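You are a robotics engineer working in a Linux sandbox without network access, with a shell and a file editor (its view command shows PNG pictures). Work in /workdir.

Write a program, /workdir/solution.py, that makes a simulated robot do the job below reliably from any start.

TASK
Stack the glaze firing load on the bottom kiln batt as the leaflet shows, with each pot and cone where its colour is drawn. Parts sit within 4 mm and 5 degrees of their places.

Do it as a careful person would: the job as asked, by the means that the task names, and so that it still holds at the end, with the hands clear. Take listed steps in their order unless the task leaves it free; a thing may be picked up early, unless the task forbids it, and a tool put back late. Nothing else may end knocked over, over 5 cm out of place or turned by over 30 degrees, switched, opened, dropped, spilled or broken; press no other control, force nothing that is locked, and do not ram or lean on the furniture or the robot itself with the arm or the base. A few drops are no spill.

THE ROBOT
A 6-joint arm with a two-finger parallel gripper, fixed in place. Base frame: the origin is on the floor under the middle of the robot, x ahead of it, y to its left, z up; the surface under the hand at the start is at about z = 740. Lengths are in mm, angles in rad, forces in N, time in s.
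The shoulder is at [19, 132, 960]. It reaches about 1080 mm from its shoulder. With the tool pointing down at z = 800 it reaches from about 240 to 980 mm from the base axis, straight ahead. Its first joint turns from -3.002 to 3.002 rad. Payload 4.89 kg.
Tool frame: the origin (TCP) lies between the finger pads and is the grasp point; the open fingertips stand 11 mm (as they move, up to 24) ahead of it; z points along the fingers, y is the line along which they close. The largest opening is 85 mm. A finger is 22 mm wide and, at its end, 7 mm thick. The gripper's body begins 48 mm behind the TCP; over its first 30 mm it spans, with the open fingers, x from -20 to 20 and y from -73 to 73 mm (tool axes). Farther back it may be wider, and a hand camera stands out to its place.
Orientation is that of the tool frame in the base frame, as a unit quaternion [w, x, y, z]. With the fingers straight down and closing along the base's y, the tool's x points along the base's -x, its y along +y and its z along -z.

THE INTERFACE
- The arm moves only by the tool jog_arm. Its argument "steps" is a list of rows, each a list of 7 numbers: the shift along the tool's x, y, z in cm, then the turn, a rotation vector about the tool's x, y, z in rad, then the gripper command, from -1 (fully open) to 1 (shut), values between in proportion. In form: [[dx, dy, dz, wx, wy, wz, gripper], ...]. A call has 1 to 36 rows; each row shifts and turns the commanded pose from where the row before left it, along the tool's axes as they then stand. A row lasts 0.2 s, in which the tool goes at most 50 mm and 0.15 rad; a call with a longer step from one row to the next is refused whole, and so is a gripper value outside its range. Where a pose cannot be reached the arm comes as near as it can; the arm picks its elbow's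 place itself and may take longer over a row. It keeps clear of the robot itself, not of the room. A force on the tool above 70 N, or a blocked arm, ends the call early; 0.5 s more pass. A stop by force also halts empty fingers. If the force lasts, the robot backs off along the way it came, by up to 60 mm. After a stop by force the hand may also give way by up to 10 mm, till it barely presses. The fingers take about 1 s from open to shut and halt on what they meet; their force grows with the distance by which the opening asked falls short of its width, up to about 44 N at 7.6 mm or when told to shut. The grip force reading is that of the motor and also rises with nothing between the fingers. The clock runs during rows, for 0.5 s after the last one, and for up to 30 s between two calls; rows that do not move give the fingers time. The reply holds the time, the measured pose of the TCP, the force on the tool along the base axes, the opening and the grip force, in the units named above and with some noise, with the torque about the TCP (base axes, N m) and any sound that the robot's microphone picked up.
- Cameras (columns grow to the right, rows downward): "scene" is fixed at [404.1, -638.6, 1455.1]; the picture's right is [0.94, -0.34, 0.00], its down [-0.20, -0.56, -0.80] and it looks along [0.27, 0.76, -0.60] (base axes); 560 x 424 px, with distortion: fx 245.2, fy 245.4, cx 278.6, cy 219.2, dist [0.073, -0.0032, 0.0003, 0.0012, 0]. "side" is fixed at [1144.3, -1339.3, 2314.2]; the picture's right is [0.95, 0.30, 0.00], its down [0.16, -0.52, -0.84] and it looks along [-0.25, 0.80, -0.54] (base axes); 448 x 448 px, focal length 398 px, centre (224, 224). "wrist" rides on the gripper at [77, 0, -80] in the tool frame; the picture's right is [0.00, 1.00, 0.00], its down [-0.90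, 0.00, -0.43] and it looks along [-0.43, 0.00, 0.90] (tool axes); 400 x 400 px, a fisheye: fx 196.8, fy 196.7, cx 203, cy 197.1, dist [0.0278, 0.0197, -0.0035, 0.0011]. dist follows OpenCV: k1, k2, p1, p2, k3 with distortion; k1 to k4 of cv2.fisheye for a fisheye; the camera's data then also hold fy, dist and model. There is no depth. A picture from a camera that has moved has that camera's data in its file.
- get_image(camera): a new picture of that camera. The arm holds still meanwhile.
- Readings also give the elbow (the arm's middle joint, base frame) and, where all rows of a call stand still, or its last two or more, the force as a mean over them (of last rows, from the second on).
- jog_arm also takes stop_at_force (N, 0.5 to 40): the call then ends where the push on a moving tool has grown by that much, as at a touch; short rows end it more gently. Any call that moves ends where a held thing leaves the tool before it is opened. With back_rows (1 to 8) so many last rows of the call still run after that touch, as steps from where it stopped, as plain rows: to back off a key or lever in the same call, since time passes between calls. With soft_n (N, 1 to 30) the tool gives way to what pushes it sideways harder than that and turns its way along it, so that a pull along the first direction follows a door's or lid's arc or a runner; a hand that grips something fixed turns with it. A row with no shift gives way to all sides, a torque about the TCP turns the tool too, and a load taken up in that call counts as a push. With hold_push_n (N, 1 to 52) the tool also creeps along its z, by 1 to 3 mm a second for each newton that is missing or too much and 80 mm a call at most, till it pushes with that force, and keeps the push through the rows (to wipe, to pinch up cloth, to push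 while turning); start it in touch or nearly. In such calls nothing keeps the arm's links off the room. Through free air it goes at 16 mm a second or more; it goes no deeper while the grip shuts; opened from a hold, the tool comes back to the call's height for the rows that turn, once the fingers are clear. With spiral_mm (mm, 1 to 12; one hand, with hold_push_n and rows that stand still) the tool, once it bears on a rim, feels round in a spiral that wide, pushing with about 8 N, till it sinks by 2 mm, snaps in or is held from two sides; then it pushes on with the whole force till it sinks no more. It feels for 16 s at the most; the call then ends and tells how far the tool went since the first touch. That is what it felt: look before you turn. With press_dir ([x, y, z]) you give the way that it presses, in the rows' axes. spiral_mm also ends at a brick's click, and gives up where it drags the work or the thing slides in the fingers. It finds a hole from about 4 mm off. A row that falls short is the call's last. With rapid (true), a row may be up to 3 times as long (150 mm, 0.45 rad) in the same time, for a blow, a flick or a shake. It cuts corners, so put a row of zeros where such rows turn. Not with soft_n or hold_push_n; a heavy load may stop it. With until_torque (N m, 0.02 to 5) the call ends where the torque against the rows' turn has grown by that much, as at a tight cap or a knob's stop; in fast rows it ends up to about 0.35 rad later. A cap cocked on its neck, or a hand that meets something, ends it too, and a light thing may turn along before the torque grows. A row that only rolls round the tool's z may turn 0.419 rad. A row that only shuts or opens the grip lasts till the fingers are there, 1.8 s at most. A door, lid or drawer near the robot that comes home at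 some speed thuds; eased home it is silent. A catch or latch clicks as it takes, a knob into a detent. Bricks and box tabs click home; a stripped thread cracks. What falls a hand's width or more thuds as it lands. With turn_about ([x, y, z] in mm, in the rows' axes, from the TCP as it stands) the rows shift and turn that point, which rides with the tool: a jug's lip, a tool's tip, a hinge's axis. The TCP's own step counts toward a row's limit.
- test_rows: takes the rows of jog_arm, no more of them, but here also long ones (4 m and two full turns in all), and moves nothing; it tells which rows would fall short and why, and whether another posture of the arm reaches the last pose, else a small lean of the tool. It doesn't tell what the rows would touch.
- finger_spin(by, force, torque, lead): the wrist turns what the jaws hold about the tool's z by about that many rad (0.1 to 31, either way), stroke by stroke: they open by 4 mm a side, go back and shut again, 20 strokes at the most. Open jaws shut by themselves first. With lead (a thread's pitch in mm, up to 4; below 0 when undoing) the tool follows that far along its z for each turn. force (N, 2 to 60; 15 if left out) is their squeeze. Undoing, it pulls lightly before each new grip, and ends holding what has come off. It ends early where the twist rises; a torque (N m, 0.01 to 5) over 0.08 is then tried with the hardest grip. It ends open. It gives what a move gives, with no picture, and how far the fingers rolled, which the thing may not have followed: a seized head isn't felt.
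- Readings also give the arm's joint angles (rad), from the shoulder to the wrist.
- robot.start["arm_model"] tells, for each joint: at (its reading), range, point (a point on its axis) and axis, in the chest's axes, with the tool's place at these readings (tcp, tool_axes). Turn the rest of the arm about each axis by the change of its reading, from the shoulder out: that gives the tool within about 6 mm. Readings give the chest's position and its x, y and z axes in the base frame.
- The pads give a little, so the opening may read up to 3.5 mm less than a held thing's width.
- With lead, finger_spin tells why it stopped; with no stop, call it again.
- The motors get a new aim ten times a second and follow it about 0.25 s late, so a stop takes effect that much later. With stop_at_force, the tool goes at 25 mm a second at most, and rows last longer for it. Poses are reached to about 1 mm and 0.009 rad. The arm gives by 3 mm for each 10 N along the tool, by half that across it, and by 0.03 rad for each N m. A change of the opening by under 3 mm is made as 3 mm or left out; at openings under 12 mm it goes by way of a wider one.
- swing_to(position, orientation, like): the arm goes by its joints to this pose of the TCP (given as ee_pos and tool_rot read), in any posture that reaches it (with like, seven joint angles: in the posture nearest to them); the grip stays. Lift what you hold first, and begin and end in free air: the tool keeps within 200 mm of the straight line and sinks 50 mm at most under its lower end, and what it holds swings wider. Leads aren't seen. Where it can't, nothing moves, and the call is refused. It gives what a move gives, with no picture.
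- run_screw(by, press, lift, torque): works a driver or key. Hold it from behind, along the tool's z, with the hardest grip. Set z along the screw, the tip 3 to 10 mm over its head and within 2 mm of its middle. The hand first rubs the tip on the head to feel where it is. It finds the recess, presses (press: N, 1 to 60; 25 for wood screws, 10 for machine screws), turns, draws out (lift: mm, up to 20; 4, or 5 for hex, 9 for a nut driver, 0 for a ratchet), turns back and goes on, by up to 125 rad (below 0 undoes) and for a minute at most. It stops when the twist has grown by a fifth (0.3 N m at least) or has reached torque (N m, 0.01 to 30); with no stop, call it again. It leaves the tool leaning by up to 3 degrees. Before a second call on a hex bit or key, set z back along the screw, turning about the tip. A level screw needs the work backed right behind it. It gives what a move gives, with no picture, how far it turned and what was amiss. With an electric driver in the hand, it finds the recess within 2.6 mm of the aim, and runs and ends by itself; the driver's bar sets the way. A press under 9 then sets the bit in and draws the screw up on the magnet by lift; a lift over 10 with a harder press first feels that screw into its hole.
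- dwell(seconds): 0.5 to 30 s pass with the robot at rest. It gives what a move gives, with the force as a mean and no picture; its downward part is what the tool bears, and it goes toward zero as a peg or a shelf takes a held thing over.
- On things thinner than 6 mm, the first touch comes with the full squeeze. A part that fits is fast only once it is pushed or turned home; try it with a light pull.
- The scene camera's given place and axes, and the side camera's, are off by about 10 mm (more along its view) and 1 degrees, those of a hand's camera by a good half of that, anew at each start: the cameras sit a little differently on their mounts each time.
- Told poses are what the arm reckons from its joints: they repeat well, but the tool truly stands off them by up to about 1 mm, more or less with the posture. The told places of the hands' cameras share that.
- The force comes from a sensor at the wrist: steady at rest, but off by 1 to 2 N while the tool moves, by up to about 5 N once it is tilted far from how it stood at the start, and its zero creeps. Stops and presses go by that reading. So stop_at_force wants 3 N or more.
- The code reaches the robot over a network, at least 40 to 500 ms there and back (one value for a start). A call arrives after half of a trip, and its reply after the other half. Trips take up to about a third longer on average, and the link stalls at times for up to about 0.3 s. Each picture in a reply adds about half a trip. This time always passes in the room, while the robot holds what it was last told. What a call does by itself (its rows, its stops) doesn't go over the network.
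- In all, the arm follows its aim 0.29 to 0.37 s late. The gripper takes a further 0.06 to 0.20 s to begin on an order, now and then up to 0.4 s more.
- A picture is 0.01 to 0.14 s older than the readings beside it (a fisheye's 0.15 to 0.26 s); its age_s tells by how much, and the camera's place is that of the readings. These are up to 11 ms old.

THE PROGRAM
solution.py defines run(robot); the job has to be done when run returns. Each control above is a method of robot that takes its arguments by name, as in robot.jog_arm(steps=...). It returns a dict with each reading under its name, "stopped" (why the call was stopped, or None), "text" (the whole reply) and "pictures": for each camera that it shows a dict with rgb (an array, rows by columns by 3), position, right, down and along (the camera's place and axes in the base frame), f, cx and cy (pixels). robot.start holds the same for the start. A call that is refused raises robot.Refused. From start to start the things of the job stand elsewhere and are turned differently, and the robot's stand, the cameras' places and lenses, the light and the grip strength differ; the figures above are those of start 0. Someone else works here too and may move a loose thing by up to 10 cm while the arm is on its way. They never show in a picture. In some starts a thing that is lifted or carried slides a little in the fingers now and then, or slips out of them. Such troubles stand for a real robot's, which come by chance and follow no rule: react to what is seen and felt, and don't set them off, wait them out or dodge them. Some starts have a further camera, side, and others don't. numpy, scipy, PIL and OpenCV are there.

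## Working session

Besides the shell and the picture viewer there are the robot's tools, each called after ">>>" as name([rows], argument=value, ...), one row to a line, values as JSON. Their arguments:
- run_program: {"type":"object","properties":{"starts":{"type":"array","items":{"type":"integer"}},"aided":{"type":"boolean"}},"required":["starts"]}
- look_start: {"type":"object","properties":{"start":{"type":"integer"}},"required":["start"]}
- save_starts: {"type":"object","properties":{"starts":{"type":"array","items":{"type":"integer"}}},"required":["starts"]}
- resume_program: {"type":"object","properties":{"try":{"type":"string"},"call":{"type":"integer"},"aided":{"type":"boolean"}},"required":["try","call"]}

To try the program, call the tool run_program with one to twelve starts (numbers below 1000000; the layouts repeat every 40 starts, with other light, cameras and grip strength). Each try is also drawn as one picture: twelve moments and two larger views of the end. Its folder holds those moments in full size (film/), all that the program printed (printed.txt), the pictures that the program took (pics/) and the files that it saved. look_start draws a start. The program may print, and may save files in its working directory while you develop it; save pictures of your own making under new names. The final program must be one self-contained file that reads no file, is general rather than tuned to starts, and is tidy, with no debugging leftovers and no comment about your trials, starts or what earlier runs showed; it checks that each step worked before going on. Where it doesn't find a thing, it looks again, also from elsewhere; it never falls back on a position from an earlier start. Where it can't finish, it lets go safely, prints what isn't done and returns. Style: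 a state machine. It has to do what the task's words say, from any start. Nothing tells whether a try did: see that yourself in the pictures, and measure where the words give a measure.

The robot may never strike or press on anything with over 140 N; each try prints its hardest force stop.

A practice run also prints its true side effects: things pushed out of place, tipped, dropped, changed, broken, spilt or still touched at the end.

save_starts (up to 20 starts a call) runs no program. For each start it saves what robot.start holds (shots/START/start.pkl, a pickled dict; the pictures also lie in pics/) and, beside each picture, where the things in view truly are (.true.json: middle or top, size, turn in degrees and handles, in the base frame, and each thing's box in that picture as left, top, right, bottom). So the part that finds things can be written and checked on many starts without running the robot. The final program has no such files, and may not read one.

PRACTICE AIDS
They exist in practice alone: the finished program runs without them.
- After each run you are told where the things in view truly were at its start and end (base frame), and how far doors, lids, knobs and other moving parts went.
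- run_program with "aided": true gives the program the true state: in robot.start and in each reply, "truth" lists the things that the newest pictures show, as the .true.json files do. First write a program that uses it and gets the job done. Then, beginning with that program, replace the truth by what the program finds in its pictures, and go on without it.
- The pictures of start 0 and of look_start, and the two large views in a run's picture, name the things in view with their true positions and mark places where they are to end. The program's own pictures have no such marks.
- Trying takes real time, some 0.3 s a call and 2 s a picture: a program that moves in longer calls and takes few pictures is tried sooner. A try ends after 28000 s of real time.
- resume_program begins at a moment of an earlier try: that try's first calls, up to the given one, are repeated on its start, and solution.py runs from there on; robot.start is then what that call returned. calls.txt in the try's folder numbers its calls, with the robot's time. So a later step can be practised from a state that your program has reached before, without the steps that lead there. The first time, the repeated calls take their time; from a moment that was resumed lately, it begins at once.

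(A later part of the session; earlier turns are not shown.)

```bash
cd /workdir && cat src/k_job.py
```

```text
from j_bench import *
# ---------------------------------------------------------------- the job

OVERVIEW_HEIGHT, OVERVIEW_REACH = 1130.0, 640.0
OVERVIEW_TURNS = np.radians([(-15, 90), (20, 90), (55, 90), (40, -90), (5, -90), (-25, -90)])
SURVEY_AIMS = [(-440, -150), (-420, -290), (-280, -290), (-290, -150), (-140, -290),
               (140, -290), (280, -290), (290, -150), (420, -290), (440, -150)]
HOVER, SIGHTING, SQUEEZE, TOUCH, PUSH = 70.0, 32.0, 7.0, 4.0, 10.0
PROBES = np.vstack([np.zeros((2, 3)), ring(1.1, 0, count=6), ring(2.1, 0, count=10)])
MOST_TROUBLES, MOST_SURVEYS, MOST_INSPECTIONS = 30, 7, 4


class State(Enum):
    OVERVIEW, CALIBRATE, READ, SURVEY, CHOOSE, LOCATE, DRAG, PICK, NUDGE, CARRY, PLACE, RELEASE, CHECK = range(13)
    INSPECT, SEEK, RECOVER, PUT_BACK, FINISH, END = range(13, 19)


class Move:
    """A part's way to its place or, without one, to a spot where it is put aside."""

    def __init__(self, part, place, grip, tool, goal):
        self.part, self.place, self.grip, self.tool, self.goal = part, place, grip, tool, goal
        self.hold, self.former_holds, self.slides = grip.hold, [], 0
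        self.short = bool(place) and stands_near(part, goal)

    @property
    def sinks(self):
        return self.place.sinks if self.place else 0.0


class Job:
    """The state machine. Each state is a method that returns the next state."""

    def __init__(self, robot):
        self.arm, self.bench, self.move = Arm(robot), None, None
        self.views, self.shunned = [], []
        self.troubles, self.surveys, self.stuck = 0, 0, 0
        self.step, self.inspections = None, []
        self.amiss, self.just_searched = None, False

    def run(self):
        state = State.OVERVIEW
        while state is not State.END:
            note("==", state.name)  #dev
            try:
                state = getattr(self, state.name.lower())()
            except Trouble as trouble:
                print(f"{state.name.lower()}: {trouble}")
                self.troubles += 1
                if state is State.FINISH:
                    state = State.END
                else:
                    state = State.RECOVER if self.troubles < MOST_TROUBLES + 4 else State.FINISH

    # ---- helpers

    @property
    def held(self):
        return self.move.part if self.move and self.move.part.held else None

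    @property
    def grip_holds(self):
        return self.arm.width > self.arm.opening + 2.0

    def check_grip(self):
        if not self.grip_holds:
            raise Trouble(f"the {self.move.part.kind.name} has left the fingers")

    def travel(self, goal, opening=None):
        """Go to a pose by a clear way; the fingers may change their opening meanwhile."""
        arm, held = self.arm, self.held
        route = find_route(arm.tool, goal, Room(self.bench.obstacles(held)), max(arm.width, opening or 0),
                           held and (held.shape, self.move.hold))
        if route is None:
            raise Trouble("there is no clear way")
        arm.opening = opening or arm.opening
        arm.follow(route)

    def look_at(self, point, distance, seen_from=(), facing=None):
        """A view of a point, or None if there is no place to look from."""
        pose = find_vantage(self.arm, point, distance, self.bench.obstacles(), seen_from, facing)
        if pose is None:
            return None
        self.travel(pose, 85)
        return self.arm.look()

    def look_round(self, point, distance, count):
        views = []
        for _ in range(count):
            views += filter(None, [self.look_at(point, distance, [view.place.p for view in views])])
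        if not views:
            raise Trouble("there is no place to look from")
        return views

    def sight_base(self, view):
        """Bring the goal up to date with where its base stands."""
        move, bench = self.move, self.bench
        if move.place:
            if not bench.track(bench.only(move.place.base), [view]):
                self.amiss = move.goal.p
                raise Trouble(f"the {move.place.base.name} isn't where it was")
            move.goal = bench.goal(move.place)

    def sight_load(self):
        """Look where the held part sits in the fingers. Returns whether it has kept its place there."""
        move, view = self.move, self.arm.look()
        self.check_grip()
        part, expected = move.part, view.tool @ move.hold
        seen = find_in_hand(part, view, [*move.former_holds, move.hold], self.bench.things(part))
        note("in hand", seen.give is FIRM, view.tool.to_local(seen.centre) - move.hold.to_world(part.shape.middle), (view.tool.R.T @ rotvec(seen.pose.R @ expected.R.T))[1] * 57.3, seen.support, seen.seen, self.arm.width)  #dev
        if seen.give is SLID:
            move.former_holds.append(move.hold)
        part.pose, move.hold = seen.pose, view.tool.inv() @ seen.pose
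        self.sight_base(view)
        snap(view, [part] + ([self.bench.only(move.place.base)] if move.place else []), self.bench.things())  #dev
        shift, swing = apart(expected, seen.pose)
        return shift < 5 and swing < 0.08

    def setting(self):
        """The tool pose that sets the held part at its goal."""
        move = self.move
        return stood_at(move.part.kind, self.arm.tool @ move.hold, move.goal) @ move.hold.inv()

    def offset(self):
        """From the goal to where the held part is."""
        return (self.arm.tool @ self.move.hold).p - self.move.goal.p

    # ---- getting to know the bench

    def overview(self):
        arm = self.arm
        arm.line(arm.tool.shifted(max(0.0, OVERVIEW_HEIGHT - arm.tool.p[2]) * UP), 1.0, 0)
        for azimuth, turn in OVERVIEW_TURNS + 0.15 * self.troubles:
            spot = (ARM_FOOT + OVERVIEW_REACH * heading(azimuth))[:2]
            arm.follow(swing(arm.tool, Pose(tool_rotation(azimuth + turn), [*spot, OVERVIEW_HEIGHT])))
            self.views.append(arm.look())
        plates = find_plates(self.views, arm.camera)
        if plates is None:
            raise Trouble("the batt and the shelf weren't found")
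        arm.camera.calibrated = True
        for view in self.views:
            view.forget()
        leaflet = find_leaflet(self.views, plates)
        if leaflet is None:
            raise Trouble("the leaflet wasn't found")
        self.bench = Bench(plates, leaflet)
        note("plates", plates[0].pose, plates[1].pose, leaflet.pose, plates[0].support, plates[1].support, leaflet.support)  #dev
        return State.CALIBRATE

    def calibrate(self):
        plates, camera = self.bench.plates(), self.arm.camera
        self.views += self.look_round(plates[0].centre, 200, 4)
        fit(plates, self.views, (4, 3, 2), others=[self.bench.leaflet], camera=camera)
        for plate in plates:
            reseat(plate, nearest_views(self.views, plate.centre, 5))
        fit(plates, self.views, (3, 2, 1.5, 1.5), others=[self.bench.leaflet], camera=camera)
        fit([self.bench.leaflet], self.views)
        camera.cast = colour_cast(plates, self.views)
        for view in self.views:
            view.forget()
        note("plates", plates[0].pose, plates[1].pose, self.bench.leaflet.pose, plates[0].support, plates[1].support, self.arm.camera.error * [1, 1, 1, 57, 57, 57], camera.cast)  #dev
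        return State.READ

    def read_spots(self, spots, half_width, seen_from):
        """The colours at spots of the leaflet, in a close view of their own."""
        leaflet = self.bench.leaflet
        for _ in range(2):
            view = self.look_at(leaflet.pose.to_world((*np.mean(spots, 0), 0)), 200, seen_from, leaflet.pose.R[:, 2])
            if view:
                seen_from.append(view.place.p)
                page = Body(LEAFLET, leaflet.pose, NEARLY)
                fit([page], [view])
                snap(view, [page], [])  #dev
                colours = drawn_colours(view, page, spots, half_width)
                if colours is not None and page.support > 0.3:
                    return colours
        raise Trouble("the leaflet can't be seen well")

    def read(self):
        lower_eyes, upper_eyes = [], []
        for _ in range(3):
            lower = self.read_spots(DRAWN_LOWER_POTS, 3.0, lower_eyes)
            upper = self.read_spots(DRAWN_UPPER_POTS + DRAWN_CONES, 0.7, upper_eyes)
            pots, cones = name_pots(np.vstack([lower, upper[:2]]), self.arm.camera.cast), name_cones(upper[2:])
            note("read", pots, cones, upper[2:])  #dev
            if pots and cones:
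                self.bench.places = places_for(pots, cones)
                return State.SURVEY
        raise Trouble("the leaflet's colours aren't plain")

    def survey(self):
        """Look over the whole bench; each time from a little elsewhere."""
        bench, views, first = self.bench, [], not self.bench.fixtures
        aside = (0, 130, -40, 60)[self.surveys % 4]
        self.surveys += 1
        for x, y in SURVEY_AIMS:
            point = bench.area.to_world((x + np.sign(x) * max(aside, 0), y + aside, BOARD_Z))
            views += filter(None, [self.look_at(point, 270, [view.place.p for view in views[-2:]])])
        frame, size = bench.area @ flat_pose(0, -180, 0), (1200, 720)
        if first:
            views, self.views = views + self.views, []
            fit(bench.plates(), views, others=[bench.leaflet], camera=self.arm.camera)
            note("camera", self.arm.camera.error * [1, 1, 1, 57, 57, 57], *[p.pose for p in bench.plates()])  #dev
            bench.boards = find_boards(views, frame, size, bench.things())
            bench.fixtures = [Body(BATTENS, bench.only(SHELVES).pose)]
            note("boards", *[(b.pose, b.support) for b in bench.boards])  #dev
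        else:
            frame, size = bench.area @ flat_pose(0, -50, 0), (1400, 1000)
        bench.scan(views, frame, size)
        if first:
            bench.add_rack()
        return State.CHOOSE

    def seek(self):
        """Look closely round the spot where something is amiss; over the whole bench if that doesn't clear it up."""
        bench = self.bench
        point = np.array([*self.amiss[:2], max(bench.floors(self.amiss, 0)) + 15])
        self.troubles += 1
        views = self.look_round(point, 250, 3)
        if any(plate.kind is BATTS and plate.beside(point) < 70 for plate in bench.plates()):
            bench.review(views)
        bench.scan(views, flat_pose(*point[:2], 0), (380, 380))
        self.amiss, self.just_searched = None, True
        return State.SURVEY if bench.lacking() and self.surveys < 4 else State.CHOOSE

    # ---- moving one part

    def choose(self):
        bench, self.move = self.bench, None
        places = bench.open_places()
        pairs = [(place, part) for place in places for part in bench.loose() if place.takes(part)]
        for place, part in pairs:
            if part.give is STANDING and sits_at(part, bench.goal(place), CLOSE_SHIFT):
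                bench.fill(place, part)
                return State.CHOOSE
        if self.troubles > MOST_TROUBLES or self.stuck > 3:
            return State.FINISH
        if (places and not pairs) or not any(plate.kind is BATTS for plate in bench.plates()):
            return State.SURVEY if self.surveys < MOST_SURVEYS else State.FINISH
        before, self.step = self.step, places[0].step if places else DONE
        if self.step in (SHELF_STEP, DONE) and self.step != before and self.inspections.count(self.step) < MOST_INSPECTIONS:
            return State.INSPECT
        if not places:
            return State.FINISH
        pairs.sort(key=lambda pair: self.urgency(*pair))
        blockers = [bench.blockers(part, bench.goal(place)) for place, part in pairs]
        self.move = (self.direct_move([pair for pair, others in zip(pairs, blockers) if not others])
                     or (self.move_aside(blockers[0][0]) if blockers[0] else self.move_aside(*pairs[0][::-1])))
        self.stuck = 0 if self.move else self.stuck + 1
        if not self.move:
            self.amiss = pairs[0][1].centre
            raise Trouble(f"there is no grip for {pairs[0][0]}")
        return State.LOCATE

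    def urgency(self, place, part):
        """Parts that lie on the batt come first, then upright ones, and of those the nearest."""
        on_batt = self.bench.only(BATTS).beside(part.centre) < 0
        return not on_batt, part.pose.tilt > 0.7, np.linalg.norm(part.pose.p - self.bench.goal(place).p)

    def direct_move(self, pairs):
        """An easy move of one of the parts to its place, else the least hard one, else None."""
        bench, best = self.bench, (np.inf, None)
        for place, part in pairs:
            cost, *plan = plan_move(part, [(0.0, bench.goal(place))], grips_for(part.kind), bench.obstacles(part),
                                    self.shunned)
            note("plan", place, part.pose, cost, plan[0] and (*plan[0].sort[0][1:], *plan[0].sort[1:], joints_for(plan[1])))  #dev
            best = min(best, (cost, (part, place, *plan)), key=cost_of)
            if cost < 5:
                break
        return best[1] and Move(*best[1])

    def move_aside(self, part, place=None):
        """A move that gets a part out of the way, or to a spot from which it can go to its place. Else None."""
        others, grips = self.bench.obstacles(part), grips_for(part.kind)
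        goals = [(plan_move(part.copy(pose), [(0.0, self.bench.goal(place))], grips, others)[0] if place else 0.0, pose)
                 for pose in self.bench.resting_poses(part)]
        goals = [(min(cost, 20.0), pose) for cost, pose in goals]
        cost, *plan = plan_move(part, goals, grips + rough_grips_for(part.kind), others, self.shunned)
        note("plan aside", part.kind.name, cost, plan[0] and (*plan[0].sort[0][1:], *plan[0].sort[1:], plan[0].rough, plan[0].opening, joints_for(plan[1]), plan[2]))  #dev
        if part.kind is HOLDERS and part.pose.tilt < 0.25 and (cost == np.inf or plan[0].skew > 0.3):
            drag = plan_drag(part, others)
            cost, *plan = drag if drag[0] < np.inf else (cost, *plan)
            note("plan drag", drag[0], drag[1] and (drag[1].spot, drag[2], joints_for(drag[2]), drag[3]))  #dev
        return Move(part, None, *plan) if cost < np.inf else None

    def locate(self):
        """From above the part, see that it and its neighbours are still there, and aim exactly."""
        move, bench = self.move, self.bench
        part, hover = move.part, move.tool.shifted(HOVER * UP)
        self.amiss = part.centre
        self.travel(hover, 85 if Room(bench.obstacles()).tightness(hover, 85) < 2 else move.grip.opening)
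        view = self.arm.look()
        seen = settle(part.copy(give=standing_give(part)), [view], bench.things(part))
        there = seen.support > 0.2 and seen.match > 0.2
        found = there and seen.support > 0.35 and np.linalg.norm(seen.centre - part.centre) < 5
        shares = [colour_inside(other, [view], bench.things(other)) for other in bench.loose()
                  if np.linalg.norm(other.centre - part.centre) < 170]
        moved = any(len(share) > 25 and np.mean(share) < 0.15 for share in shares)
        note("locate", seen.centre - part.centre, seen.support, seen.match, seen.seen, [np.mean(s) for s in shares if len(s) > 25])  #dev
        snap(view, [seen], bench.things(part))  #dev
        if not there:
            bench.empty_spots += [part.centre] * self.just_searched
        if (moved or not found) and not (self.just_searched and there):
            return State.SEEK
        if right_way_round(seen, [view], bench.things(part)) is not seen.pose:
            part.pose, self.amiss = right_way_round(seen, [view], bench.things(part)), None
            raise Trouble("the prop lies the other way round")
        if found:
            pose = stood_at(part.kind, part.pose, seen.pose)
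            move.tool, part.pose = pose @ part.pose.inv() @ move.tool, pose
        if move.short:
            self.sight_base(view)
        self.just_searched = False
        return State.DRAG if isinstance(move.grip, Hook) else State.PICK

    def drag(self):
        """Hook the shut fingertips into a hole of a holder that is too far for a grip, and draw it nearer."""
        move, arm = self.move, self.arm
        arm.set_opening(move.grip.opening)
        arm.line(move.tool.shifted((HOVER - 10) * UP), still=1)
        arm.feel([move.tool.shifted((HOVER - 20) * UP), move.tool.shifted(-2 * UP)], TOUCH, 10)
        note("hooked", move.tool.inv() @ arm.tool, arm.tool.p - move.tool.p, arm.force)  #dev
        if arm.tool.p[2] > move.tool.p[2] + 6:
            raise Trouble("the fingertips didn't get down to the holder")
        draw = move.goal.to_world(move.grip.spot) - move.part.pose.to_world(move.grip.spot)
        arm.feel([arm.tool.shifted(draw)], PUSH)
        note("dragged", bool(arm.stopped), arm.tool.p - move.tool.p, arm.force)  #dev
        move.part.pose, self.amiss = move.goal, move.goal.p
        arm.line(arm.tool.shifted(HOVER * UP), still=0)
        return State.SEEK

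    def pick(self):
        move, arm = self.move, self.arm
        part, grip, arm.opening = move.part, move.grip, move.grip.opening
        self.shunned.append(grip)
        arm.line(move.tool.shifted((HOVER - 10) * UP), still=1)
        arm.feel([move.tool.shifted((HOVER - 20) * UP), move.tool], 6.0)
        if arm.tool.p[2] > move.tool.p[2] + 3:
            raise Trouble(f"the hand didn't get down to the {part.kind.name}")
        arm.set_opening(grip.width - SQUEEZE)
        note("gripped", move.tool.inv() @ arm.tool, arm.force, arm.width, arm.grip_force)  #dev
        if part.kind is CONES and not grip.rough:
            self.square_up()
        if not self.grip_holds:
            self.bench.empty_spots.append(part.centre)
        if not self.grip_holds or arm.width > (grip.opening - 4 if grip.rough else grip.width + 2.5):
            raise Trouble(f"the fingers shut to {arm.width:.0f} mm on the {part.kind.name}")
        move.hold = grip.hold.shifted(arm.tool.to_local(move.tool.p) * [1, 0, 1])
        if move.short:
            self.shunned.pop()
            return State.NUDGE
        if arm.feel([arm.tool.shifted(20 * UP)], 20.0) and self.grip_holds:
            arm.feel([move.tool], TOUCH)
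            raise Trouble(f"the {part.kind.name} is caught")
        part.held, self.amiss = True, None
        self.shunned.pop()
        self.check_grip()
        arm.line(arm.tool.shifted((HOVER - 20) * UP), still=0)
        return State.CARRY

    def square_up(self):
        """A cone that is caught by two edges reads too wide; turn the fingers till a pad lies flat on it."""
        move, arm, way = self.move, self.arm, 1
        for _ in range(4):
            width, pose = arm.width, move.part.pose
            twist = np.pi / 6 - np.arccos(min(width / CONE_SIDE, 1))
            if twist < 0.045 or width > CONE_SIDE + 1:
                return
            move.part.pose = pose @ flat_pose(0, 0, 0, way * twist)
            move.tool = move.part.pose @ pose.inv() @ move.tool
            arm.set_opening(move.grip.width + 7)
            arm.feel([move.tool], 6.0)
            arm.set_opening(move.grip.width - SQUEEZE)
            note("squared", way * twist * 57.3, arm.width)  #dev
            way = way if arm.width < width else -way

    def nudge(self):
        """Slide a part that stands close to its place into it, with what it bears."""
        for _ in range(3):
            tool = self.setting().shifted(0.5 * UP)
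            if np.linalg.norm(self.offset()[:2]) < 0.45 and apart(self.arm.tool, tool)[1] < 0.012:
                break
            self.arm.feel([tool], TOUCH, 20)
        note("nudged", self.offset())  #dev
        return State.RELEASE

    def carry(self):
        move = self.move
        _, tool = best_setting(move.part.kind, move.goal, move.grip, Room(self.bench.obstacles(move.part), 2.0),
                               move.hold, self.arm.joints[5])
        if tool is None:
            raise Trouble(f"the {move.part.kind.name} can't be set down in this grip")
        self.check_grip()
        self.travel(tool.shifted((move.sinks + (60 if move.grip.skew else SIGHTING)) * UP))
        self.check_grip()
        return State.PLACE

    def place(self):
        move, arm = self.move, self.arm
        if not (move.grip.skew or self.sight_load()) and move.slides < 3:
            move.slides += 1
            return State.CARRY
        if move.sinks > 7:
            self.insert()
            return State.RELEASE
        tool = self.setting()
        arm.feel([tool.shifted(rise * UP) for rise in (move.sinks + 18, move.sinks + 6, -6)], TOUCH, 10)
        note("touch", bool(arm.stopped), self.offset(), arm.force)  #dev
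        self.check_grip()
        if self.offset()[2] > 2.5 and move.slides < 2:
            move.slides += 1
            arm.line(arm.tool.shifted(12 * UP))
            return State.PLACE
        if self.offset()[2] > 10 and not move.grip.skew:
            raise Trouble(f"the {move.part.kind.name} met something on its way down")
        return State.RELEASE

    def release(self):
        move, arm = self.move, self.arm
        pose = arm.tool @ move.hold
        arm.set_opening(move.grip.opening if move.grip.rough else move.grip.width + LET_GO)
        self.bench.shift(move.part, pose.shifted((move.goal.p[2] - pose.p[2]) * UP))
        move.part.held, self.amiss = False, move.part.centre
        arm.line(arm.tool.shifted(HOVER * UP))
        return State.CHECK

    def insert(self):
        """Lower the part into or over its seat; where it meets the rim, look again and probe round the spot."""
        move, arm = self.move, self.arm
        for index, probe in enumerate(PROBES):
            if index < 2 or index % 6 == 2:
                arm.line(self.setting().shifted((move.sinks + (SIGHTING if index in (1, 8) else 6)) * UP))
                self.sight_load()
                if apart(arm.tool, self.setting())[1] > 0.012:
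                    arm.line(self.setting().shifted((move.sinks + 6) * UP), still=1)
            for _ in range(3):
                shift = probe + (move.sinks + 3) * UP - self.offset()
                if np.linalg.norm(shift[:2]) < 0.45:
                    break
                arm.jog([arm.tool.shifted(max(shift[2], 0) * UP), arm.tool.shifted(shift)], 1)
            arm.feel([arm.tool.shifted(-(self.offset()[2] + 5) * UP)], TOUCH if move.part.kind is CONES else PUSH, 30)
            note("probe", index, bool(arm.stopped), self.offset(), arm.force)  #dev
            self.check_grip()
            if self.offset()[2] < 0.42 * move.sinks:
                return
            arm.jog([arm.tool.shifted(max(2.0, move.sinks + 3 - self.offset()[2]) * UP)])
        raise Trouble(f"the {move.part.kind.name} doesn't go home")

    def check(self):
        """See that the part that was let go stands where it should."""
        move, bench = self.move, self.bench
        part, view = move.part, self.arm.look()
        self.sight_base(view)
        seen = settle(part.copy(stood_at(part.kind, part.pose, move.goal), STANDING), [view], bench.things(part))
        note("check", move.goal.inv() @ seen.pose, seen.support, seen.seen)  #dev
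        snap(view, [seen], bench.things(part))  #dev
        if seen.support < 0.35:
            return State.SEEK
        part.pose, part.give, self.amiss = seen.pose, STANDING if seen.pose.tilt < 0.1 else LOOSE, None
        if move.place:
            move.place.tries += 1
            if sits_at(part, move.goal, move.place.tolerance):
                bench.fill(move.place, part)
                return State.CHOOSE
        self.troubles += 1 if move.place else 0.5
        return State.CHOOSE

    def inspect(self):
        """Look the load over, before the shelf hides its lower level and at the end."""
        self.inspections.append(self.step)
        self.amiss = self.bench.only(BATTS).centre + (20 if self.step == SHELF_STEP else 95) * UP
        if not self.bench.review(self.look_round(self.amiss, 220, 3)):
            return State.SEEK
        self.amiss = None
        return State.CHOOSE

    # ---- when things go wrong, and the end

    def recover(self):
        """Get the hand free and clear, then look at what is amiss."""
        arm, move, held = self.arm, self.move, self.held
        if not (self.bench and self.bench.places):
            return State.FINISH if self.troubles > 3 else State.READ if self.bench else State.OVERVIEW
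        if held and self.grip_holds:
            arm.line(arm.tool.shifted(20 * UP), still=0)
            if move.place:
                self.shunned.append(move.grip)
                held.pose, self.step = arm.tool @ move.hold, None
                room = Room(self.bench.obstacles(held))
                for goal in self.bench.resting_poses(held):
                    if best_setting(held.kind, goal, move.grip, room, move.hold)[1] is not None:
                        move.place, move.goal = None, goal
                        return State.CARRY
            return State.PUT_BACK
        if held:
            self.amiss = arm.tool.p
            self.bench.forget(held)
        self.move = None
        if move:
            arm.set_opening(max(arm.opening, move.grip.opening))
            arm.line(arm.tool.shifted(np.clip(move.tool.p[2] + HOVER - arm.tool.p[2], 25, HOVER) * UP), still=0)
        return State.CHOOSE if self.amiss is None else State.SEEK

    def put_back(self):
        """Set the held part down where it came from."""
        arm, move = self.arm, self.move
        self.travel(move.tool.shifted(40 * UP))
        arm.feel([move.tool.shifted(-3 * UP)], TOUCH, 15)
        move.part.pose = arm.tool @ move.hold
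        arm.set_opening(move.grip.opening)
        move.part.held, self.amiss = False, move.part.centre
        arm.line(arm.tool.shifted(HOVER * UP), still=0)
        return State.SEEK

    def finish(self):
        """Say what isn't done, let go of what may still be held, and take the hand clear."""
        arm, places = self.arm, self.bench.places if self.bench else []
        for place in places:
            if not place.part:
                print("Not done:", place)
        if not places:
            print("Not done: nothing was stacked.")
        if self.held:
            arm.feel([Pose(arm.tool.R, [*arm.tool.p[:2], TABLE_Z])], TOUCH)
            arm.set_opening(self.move.grip.opening)
        arm.line(raised(arm.tool, OVERVIEW_HEIGHT - 80) or arm.tool, 1.0)
        if places and all(place.part for place in places):
            print("The load is stacked.")
        return State.END


def run(robot):
    Job(robot).run()
```

```bash
cd /workdir && cat src/j_bench.py src/i_arm.py
```

```text
from i_arm import *
# ---------------------------------------------------------------- what is known of the bench

KIT = ([(BATTS, "white", 1), (SHELVES, "white", 1)] + [(POTS, colour, 1) for colour in POT_COLOURS]
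       + [(HOLDERS, "terracotta", 1), (SETTERS, "white", 3), (PROPS, "white", 3)]
       + [(CONES, colour, 1) for colour in ("red", "white", "grey")])
SHELF_STEP, DONE = 5, 9
STANDING = np.array([8, 8, 0.02, 1e-4, 1e-4, 0.2])
STEADY = np.array([1.0, 1.0, 0.02, 1e-4, 1e-4, 0.006])
NEARLY = np.array([8, 8, 0.5, 0.02, 0.02, 0.2])
CLOSE_SHIFT, MOST_SHIFT, MOST_TURN = 2.0, 3.3, np.radians(4.0)


class Place:
    """Where a part of the load belongs, on the base that bears it; it sinks so far into or over that."""

    def __init__(self, step, kind, colour, base, spot, height, sinks=0.0):
        self.step, self.kind, self.colour, self.base = step, kind, colour, base
        self.offset, self.sinks = flat_pose(*spot, height), sinks
        self.part, self.seat, self.tries = None, None, 0

    def __str__(self):
        return f"step {self.step}: {self.colour} {self.kind.name} at {self.offset.p[:2].tolist()} on the {self.base.name}"

    @property
    def tolerance(self):
        """How far off its part may be seen; the more often it was set, the more is put down to the seeing."""
        return min(CLOSE_SHIFT + 0.4 * self.tries, MOST_SHIFT)

    def takes(self, part):
        return part.kind is self.kind and part.colour == self.colour

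    def rests_on(self, other):
        return self.base is other.kind or (self.kind is POTS and other.kind is SETTERS and self.base is BATTS
                                           and np.allclose(self.offset.p[:2], other.offset.p[:2]))


def places_for(pots, cones):
    """The leaflet's steps, given the colours that it shows."""
    return ([Place(2, SETTERS, "white", BATTS, spot, BATT_THICK) for spot in SETTER_SPOTS]
            + [Place(3, POTS, colour, BATTS, spot, BATT_THICK + SETTER_FLOOR, 6) for colour, spot in zip(pots, SETTER_SPOTS)]
            + [Place(4, PROPS, "white", BATTS, spot, BATT_THICK, 9) for spot in STUD_SPOTS]
            + [Place(SHELF_STEP, SHELVES, "white", BATTS, (0, 0), BATT_THICK + PROP_HEIGHT, 7.5)]
            + [Place(6, POTS, colour, SHELVES, spot, SHELF_THICK) for colour, spot in zip(pots[3:], SHELF_POT_SPOTS)]
            + [Place(7, HOLDERS, "terracotta", SHELVES, HOLDER_SPOT, SHELF_THICK)]
            + [Place(8, CONES, colour, HOLDERS, spot, HOLDER_FLOOR, 12) for colour, spot in zip(cones, CONE_SPOTS)])


def stood_at(kind, pose, goal):
    """The pose at the goal that a part of this kind gets to with the least turning."""
    upright = Pose(rot(unit(np.cross(pose.R[:, 2], goal.R[:, 2])) * angle_between(pose.R[:, 2], goal.R[:, 2])) @ pose.R)
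    turn = (goal.inv() @ upright).yaw
    return goal @ flat_pose(0, 0, 0, turn if kind.period == ROUND else turn - wrap(turn, kind.period))


def sits_at(part, goal, tolerance):
    """Whether a part and its hollows are at their goal. Its hole and the pads set a cone better than it is seen."""
    proper, spots = stood_at(part.kind, part.pose, goal), [(0, 0, 0), *HOLLOWS.get(part.shape, (None, []))[1]]
    shift = np.linalg.norm(part.pose.to_world(spots) - proper.to_world(spots), axis=1).max()
    return max(shift / tolerance, apart(part.pose, proper)[1] / MOST_TURN) < (2.25 if part.kind is CONES else 1)


def stands_near(part, goal):
    """Whether a part can be slid to its goal."""
    shift, turn = apart(part.pose, stood_at(part.kind, part.pose, goal))
    return part.give is STANDING and abs(part.pose.p[2] - goal.p[2]) < 2 and shift < 15 and turn < 0.3


def standing_give(part):
    return STANDING if part.give is STANDING else NEARLY


class Bench:
    """The things found so far, and the places of the load."""

    def __init__(self, plates, leaflet):
        self.parts, self.leaflet, self.boards, self.fixtures, self.places = list(plates), leaflet, [], [], []
        self.area, self.empty_spots = flat_pose(*leaflet.pose.p[:2], 0, leaflet.pose.yaw), []

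    # ---- what is where

    def only(self, kind):
        return next(part for part in self.parts if part.kind is kind)

    def plates(self):
        return [part for part in self.parts if part.kind in (BATTS, SHELVES)]

    def things(self, but=None):
        """What may stand in the way of a look."""
        return [body for body in [self.leaflet, *self.parts] if body is not but]

    def obstacles(self, but=None):
        return self.things(but) + self.boards + self.fixtures

    def place_of(self, part):
        return next((place for place in self.places if place.part is part), None)

    def loose(self):
        return [part for part in self.parts if part.kind is not BATTS and not part.held and not self.place_of(part)]

    def open_places(self):
        """The empty places of the first step that isn't done."""
        empty = [place for place in self.places if not place.part]
        return [place for place in empty if place.step == empty[0].step]

    def lacking(self):
        counts = [(kind, colour, count - sum(part.kind is kind and part.colour == colour for part in self.parts))
                  for kind, colour, count in KIT]
        return [entry for entry in counts if entry[2] > 0]

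    def goal(self, place):
        """Where a place lies. The shelf goes by where the props stand; its load makes up half of the shelf's error."""
        base = self.only(place.base)
        props = [other.seat.p - other.offset.p for other in self.places if other.kind is PROPS and other.part]
        if place.kind is SHELVES and props:
            return base.pose @ place.offset.shifted(np.mean(props, axis=0) * LEVEL_PART)
        below = self.place_of(base) if place.base is SHELVES else None
        if below:
            error = (below.offset @ place.offset).p - (below.seat @ place.offset).p
            return base.pose @ place.offset.shifted(error / 2 * LEVEL_PART)
        return base.pose @ place.offset

    def floors(self, point, margin):
        """The heights that a loose part within a margin of a point may stand at."""
        plates = [plate for plate in self.plates() if plate.beside(point) < margin]
        covered = any(slab.beside(point) < -margin for slab in plates + self.boards)
        boarded = len(self.boards) < 2 or any(board.beside(point) < margin for board in self.boards)
        return [TABLE_Z] * (not covered) + [BOARD_Z] * boarded + [plate.top for plate in plates]

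    def blockers(self, part, goal):
        """The loose parts that lie on a part or take up the room at its goal."""
        others = [(other, other.pose.to_world(other.shape.skin)) for other in self.loose()
                  if other is not part and not (rides_on(other, part) and stands_near(part, goal))]
        column = [Body(part.shape, goal.shifted(rise * UP)) for rise in (30, 0, -25, -50)]
        return [other for other, skin in others
                if (other.bottom > part.bottom + 2 and part.gap(skin).min() < 1.5)
                or any(body.gap(skin).min() < 2 for body in column)]

    # ---- keeping the record

    def fill(self, place, part):
        goal = self.goal(place)
        part.pose = part.pose @ flat_pose(0, 0, 0, goal.yaw - stood_at(part.kind, part.pose, goal).yaw)
        place.part, place.seat = part, self.only(place.base).pose.inv() @ part.pose

    def vacate(self, place):
        """The place's part, and all that it bears, count as loose again."""
        place.part = None
        for other in self.places:
            if other.part and other.rests_on(place):
                self.vacate(other)

    def shift(self, part, pose):
        """Note a part's new pose; what it bears goes along."""
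        for other in self.loose():
            if rides_on(other, part):
                other.pose = pose @ part.pose.inv() @ other.pose
        part.pose = pose
        for place in self.places:
            if place.part and place.base is part.kind:
                self.shift(place.part, pose @ place.seat)

    def forget(self, part):
        """The part's whereabouts are no longer known."""
        for place in self.places:
            if place.part is part or (place.part and place.base is part.kind):
                self.vacate(place)
        self.parts.remove(part)

    def add_rack(self):
        """The rack shows by the row of cones that it holds."""
        feet = np.array([part.pose.p for part in self.loose() if part.kind is CONES and part.pose.tilt < 0.2])
        if len(feet) == 3:
            _, spreads, directions = np.linalg.svd(feet[:, :2] - feet[:, :2].mean(0))
            if spreads[1] < 5:
                self.fixtures.append(Body(RACK, flat_pose(*feet.mean(0)[:2], BOARD_Z, np.arctan2(*directions[0, ::-1]))))

    # ---- bringing the record up to date with new views

    def track(self, base, views):
        """Fit a part that bears others anew. Returns whether it is still about where it was."""
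        seen = settle(base.copy(give=STANDING if base.kind is HOLDERS else STEADY), views, self.things(base))
        note("track", base.kind.name, base.pose.inv() @ seen.pose, seen.support, seen.seen)  #dev
        if seen.seen > 40 and seen.support > 0.33:
            self.shift(base, seen.pose)
        return seen.seen <= 40 or seen.support > 0.33

    def review(self, views):
        """Fit the top plate and its load anew; a part that is off its place counts as loose. Returns whether all showed."""
        plain, shelved = True, any(place.part for place in self.places if place.kind is SHELVES)
        plate = self.only(SHELVES if shelved else BATTS)
        if not self.track(plate, views):
            self.forget(plate)
            return False
        for place in self.places:
            if place.part and not (shelved and place.step <= SHELF_STEP):
                part, goal = place.part, self.goal(place)
                seen = settle(part.copy(give=STANDING), views, self.things(part))
                note("review", place, goal.inv() @ seen.pose, seen.support, seen.seen)  #dev
                if seen.seen > 60 and seen.support > 0.28 and sits_at(seen, goal, place.tolerance + 0.3):
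                    self.shift(part, seen.pose)
                    self.fill(place, part)
                elif seen.seen > 60:
                    self.shift(part, seen.pose if seen.support > SURE else part.pose)
                    self.vacate(place)
                    plain &= seen.support > SURE
        return plain

    def recheck(self, views, point, radius):
        """Fit the loose parts round a point anew. Those that don't show plainly are forgotten and returned."""
        doubtful = []
        for part in self.loose():
            near = nearest_views(views, part.centre, 4, self.things())
            if near and np.linalg.norm((part.centre - point)[:2]) < radius:
                seen = polish(part.copy(give=LOOSE), near, self.things(part))
                note("recheck", part.colour, part.kind.name, seen.pose, seen.score, seen.seen)  #dev
                if seen.seen > 50:
                    self.forget(part)
                    seen.views = near
                    sure = self.best_of([seen], 1) if seen.score > SURE else []
                    self.parts += sure
                    doubtful += [] if sure else [seen]
        return doubtful

    def grounded(self, part):
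        """A found part, slid along the line of sight onto its floor should that fit. None if it rests on nothing."""
        part.pose = right_way_round(part, part.views, self.things())
        resting = part.bottom < BOARD_Z + 6 or min(Room(self.obstacles()).gaps(part)) < 6
        options = [part.copy()] if resting and part.bottom > TABLE_Z - 6 else []
        sight = sum(unit(view.place.p - part.centre) for view in part.views)
        for rest, floor in product(part.kind.rests, self.floors(part.centre, 15) + self.seats(part)):
            pose = rest.like(part.pose, floor)
            rise = pose.to_world(part.shape.middle)[2] - part.centre[2]
            if abs(pose.tilt - part.pose.tilt) < 0.25 and abs(rise) < 9:
                start = part.copy(pose.shifted(rise / sight[2] * sight * LEVEL_PART), STANDING)
                options.append(refine(start, part.views, self.things()))
        return max(options, key=lambda one: one.score * (1 if one.give is STANDING else 0.85), default=None)

    def seats(self, part):
        """The heights of the seats for this sort of part that lie close to it."""
        bases = {other.kind for other in self.parts}
        goals = [self.goal(place).p for place in self.places if place.kind is part.kind and place.base in bases]
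        on_battens = [SHELF_REST_Z] * (part.kind is SHELVES)
        return [goal[2] for goal in goals if np.linalg.norm((goal - part.pose.p)[:2]) < 5] + on_battens

    def best_of(self, candidates, count):
        """The surest candidates that rest on something and have their space to themselves.

        Those near a spot where the fingers shut on nothing have to be all the surer.
        """
        chosen = []
        for part in sorted(candidates, key=lambda one: -one.rank):
            needed = FOUND * 1.5 ** sum(np.linalg.norm(part.centre - spot) < 100 for spot in self.empty_spots)
            if len(chosen) < count and part.score > needed and part.seen > 50 and not any(
                    overlap(part, other) for other in self.things() + chosen):
                part = self.grounded(part)
                if part and part.score > 0.85 * needed:
                    chosen.append(part)
                    note("found", part.colour, part.kind.name, part.pose, part.score, part.seen, part.give is STANDING)  #dev
        return chosen

    def search(self, volume, kind, colour, count, doubtful):
        """Up to count parts of a kind and colour: by their colour and, for small white ones, by their outline."""
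        known, floors = self.things(), self.floors(volume.frame.p, volume.xs[-1]) + [SHELF_REST_Z] * (kind is SHELVES)
        candidates = fit_guesses(volume.guesses(kind, colour, known, floors, count + 2), kind, colour, volume.views, known)
        candidates += [part for part in doubtful if part.kind is kind and part.colour == colour]
        found = self.best_of(candidates, count)
        if sum(part.score > 0.9 * SURE for part in found) < count and colour == "white" and kind not in (BATTS, SHELVES):
            tiles = [Pose(tile.R, [*tile.p[:2], floor])
                     for tile in volume.tiles(colour, [body for body in known if body not in self.plates()])
                     for floor in self.floors(tile.p, TILE / 2)]
            guesses = outline_guesses(volume.views, tiles, kind, known, count + 4)
            candidates += fit_guesses(guesses, kind, colour, volume.views, known)
            note("outline", kind.name, len(tiles), *[(round(s, 2), p[0]) for s, p in guesses[:4]])  #dev
            found = self.best_of(candidates, count)
        note("candidates", colour, kind.name, *[(p.pose, p.support, p.match) for p in candidates if p.score > 0.18])  #dev
        return found

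    def scan(self, views, frame, size):
        """Check the loose parts on a stretch of the bench, and search it for those that are lacking."""
        doubtful = self.recheck(views, frame.p, max(size) / 2)
        heights = np.arange(TABLE_Z + 5.5, max(self.floors(frame.p, max(size) / 2)) + 63, 9)
        volume = Volume(views, frame, size, 4, heights)
        for kind, colour, count in self.lacking():
            cones, found = [part for part in self.loose() if part.kind is CONES], []
            if kind is CONES and cones and max(size) > 600:
                around = Volume(views, flat_pose(*cones[0].centre[:2], 0), (280, 280), 4, heights)
                found = self.search(around, kind, colour, count, doubtful)
            self.parts += found or self.search(volume, kind, colour, count, doubtful)

    # ---- room to put a part aside

    def free_spots(self, part):
        """Level spots on the boards or beside them with room for a part and the hand, the best first."""
        room, spots = Room(self.things(part) + self.fixtures), []
        for point in self.area.to_world([(x, y, 0) for x in range(-480, 481, 20) for y in range(-380, -59, 20)]):
            edge = min((board.beside(point) for board in self.boards), default=np.inf)
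            point[2] = BOARD_Z if edge < 0 else TABLE_Z
            clearance, reach = room.tree.query(point + 15 * UP)[0], np.linalg.norm((point - ARM_FOOT)[:2])
            under_plate = any(plate.beside(point) < 0 for plate in self.plates())
            if part.shape.radius < min(abs(edge), clearance - 12) and edge < 100 and 550 < reach < 880 and not under_plate:
                spots.append((abs(reach - 720) / 5 - min(clearance, 110.0) + 30 * (edge > 0), point))
        chosen = []
        for _, point in sorted(spots, key=cost_of):
            if all(np.linalg.norm(point - other) > 70 for other in chosen):
                chosen.append(point)
        return chosen[:3]

    def resting_poses(self, part):
        """Ways to put a part aside: upright, or else on its side with its top towards the robot."""
        upright, lying = [], []
        for point in self.free_spots(part):
            out = np.arctan2(*(point - ARM_FOOT)[1::-1])
            upright += [flat_pose(*point, out + turn) for turn in np.arange(0, part.kind.period + 0.01, 0.53)]
            if part.kind in (POTS, PROPS, CONES, HOLDERS) and part.pose.tilt > 0.7:
                rest = part.kind.rests[1]
                for turn in (0.0, 0.9, -0.9):
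                    lying.append(rest.pose(out + np.pi + turn - np.arctan2(rest.R[1, 2], rest.R[0, 2])).shifted(point))
        return upright + lying
from h_plan import *
# ---------------------------------------------------------------- driving the robot


class Trouble(Exception):
    """A move or a check did not work out."""


class Arm:
    """The robot's controls, in terms of tool poses and openings."""

    def __init__(self, robot):
        self.robot, self.opening = robot, 85.0
        self.read(robot.start)
        self.camera = Camera(robot.start["pictures"]["wrist"], self.tool)

    def read(self, reply):
        self.tool = Pose(rotation_of(reply["tool_rot"]), reply["ee_pos"])
        self.joints = np.delete(reply["joint angles"], 2)
        self.width, self.stopped = float(reply["width"]), reply.get("stopped")
        self.force, self.grip_force = np.array(reply["ft_force"], float), float(reply["finger_force"])  #dev

    def jog(self, poses, still=0, **options):
        """Go through the poses, one a row. Returns why the arm stopped early, or None."""
        poses, command = [*poses, *[poses[-1]] * still], float(np.clip(1 - 2 * self.opening / 85, -1, 1))
        for first in range(0, len(poses), 36):
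            chunk = [self.tool, *poses[first:first + 36]]
            rows = [[*(a.to_local(b.p) / 10).tolist(), *rotvec(a.R.T @ b.R).tolist(), command]
                    for a, b in zip(chunk, chunk[1:])]
            try:
                self.read(self.robot.jog_arm(steps=rows, **options))
            except self.robot.Refused as refusal:
                raise Trouble(f"a move was refused ({refusal})") from refusal
            if self.stopped:
                break
        return self.stopped

    def follow(self, path, pace=1.0, still=3):
        """Run along a path, speeding up and slowing down gently."""
        path = [self.tool, *path]
        rows = np.cumsum([0] + [max(np.divide(apart(a, b), (43 * pace, 0.135 * pace))) + 1e-6
                                for a, b in zip(path, path[1:])])
        count = int(rows[-1]) + 3
        speeds = np.minimum(np.minimum(np.arange(count) + 1, count - np.arange(count)), 3)
        places = np.interp(np.cumsum(speeds) / speeds.sum() * rows[-1], rows, np.arange(len(path)))
        poses = [between(path[int(place)], path[min(int(place) + 1, len(path) - 1)], place % 1) for place in places]
        if self.jog(poses, still):
            raise Trouble(self.stopped)
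        if apart(self.tool, path[-1])[0] > 6:
            raise Trouble("the arm fell short of a pose")

    def line(self, goal, pace=0.6, still=3):
        self.follow(straight(self.tool, goal), pace, still)

    def feel(self, waypoints, force, slow=0.0):
        """Go through waypoints, the last stretch slowly, till the tool meets something. Returns whether it did."""
        poses, end = [], waypoints[-1]
        for a, b in zip([self.tool, *waypoints], waypoints):
            count = int(max(np.divide(apart(a, b), (1.2, 0.01)))) + 1
            poses += [between(a, b, (index + 1) / count) for index in range(count)]
        return bool(self.jog([pose for index, pose in enumerate(poses)
                              if index % 4 == 3 or apart(pose, end)[0] <= slow + 1e-6], stop_at_force=force))

    def set_opening(self, opening):
        if opening != self.opening:
            self.opening = opening
            self.jog([self.tool], 1)

    def look(self):
        picture = self.robot.get_image(camera="wrist")["pictures"]["wrist"]
        self.camera.note(picture, self.tool)
        return View(picture, self.camera, self.width)
```

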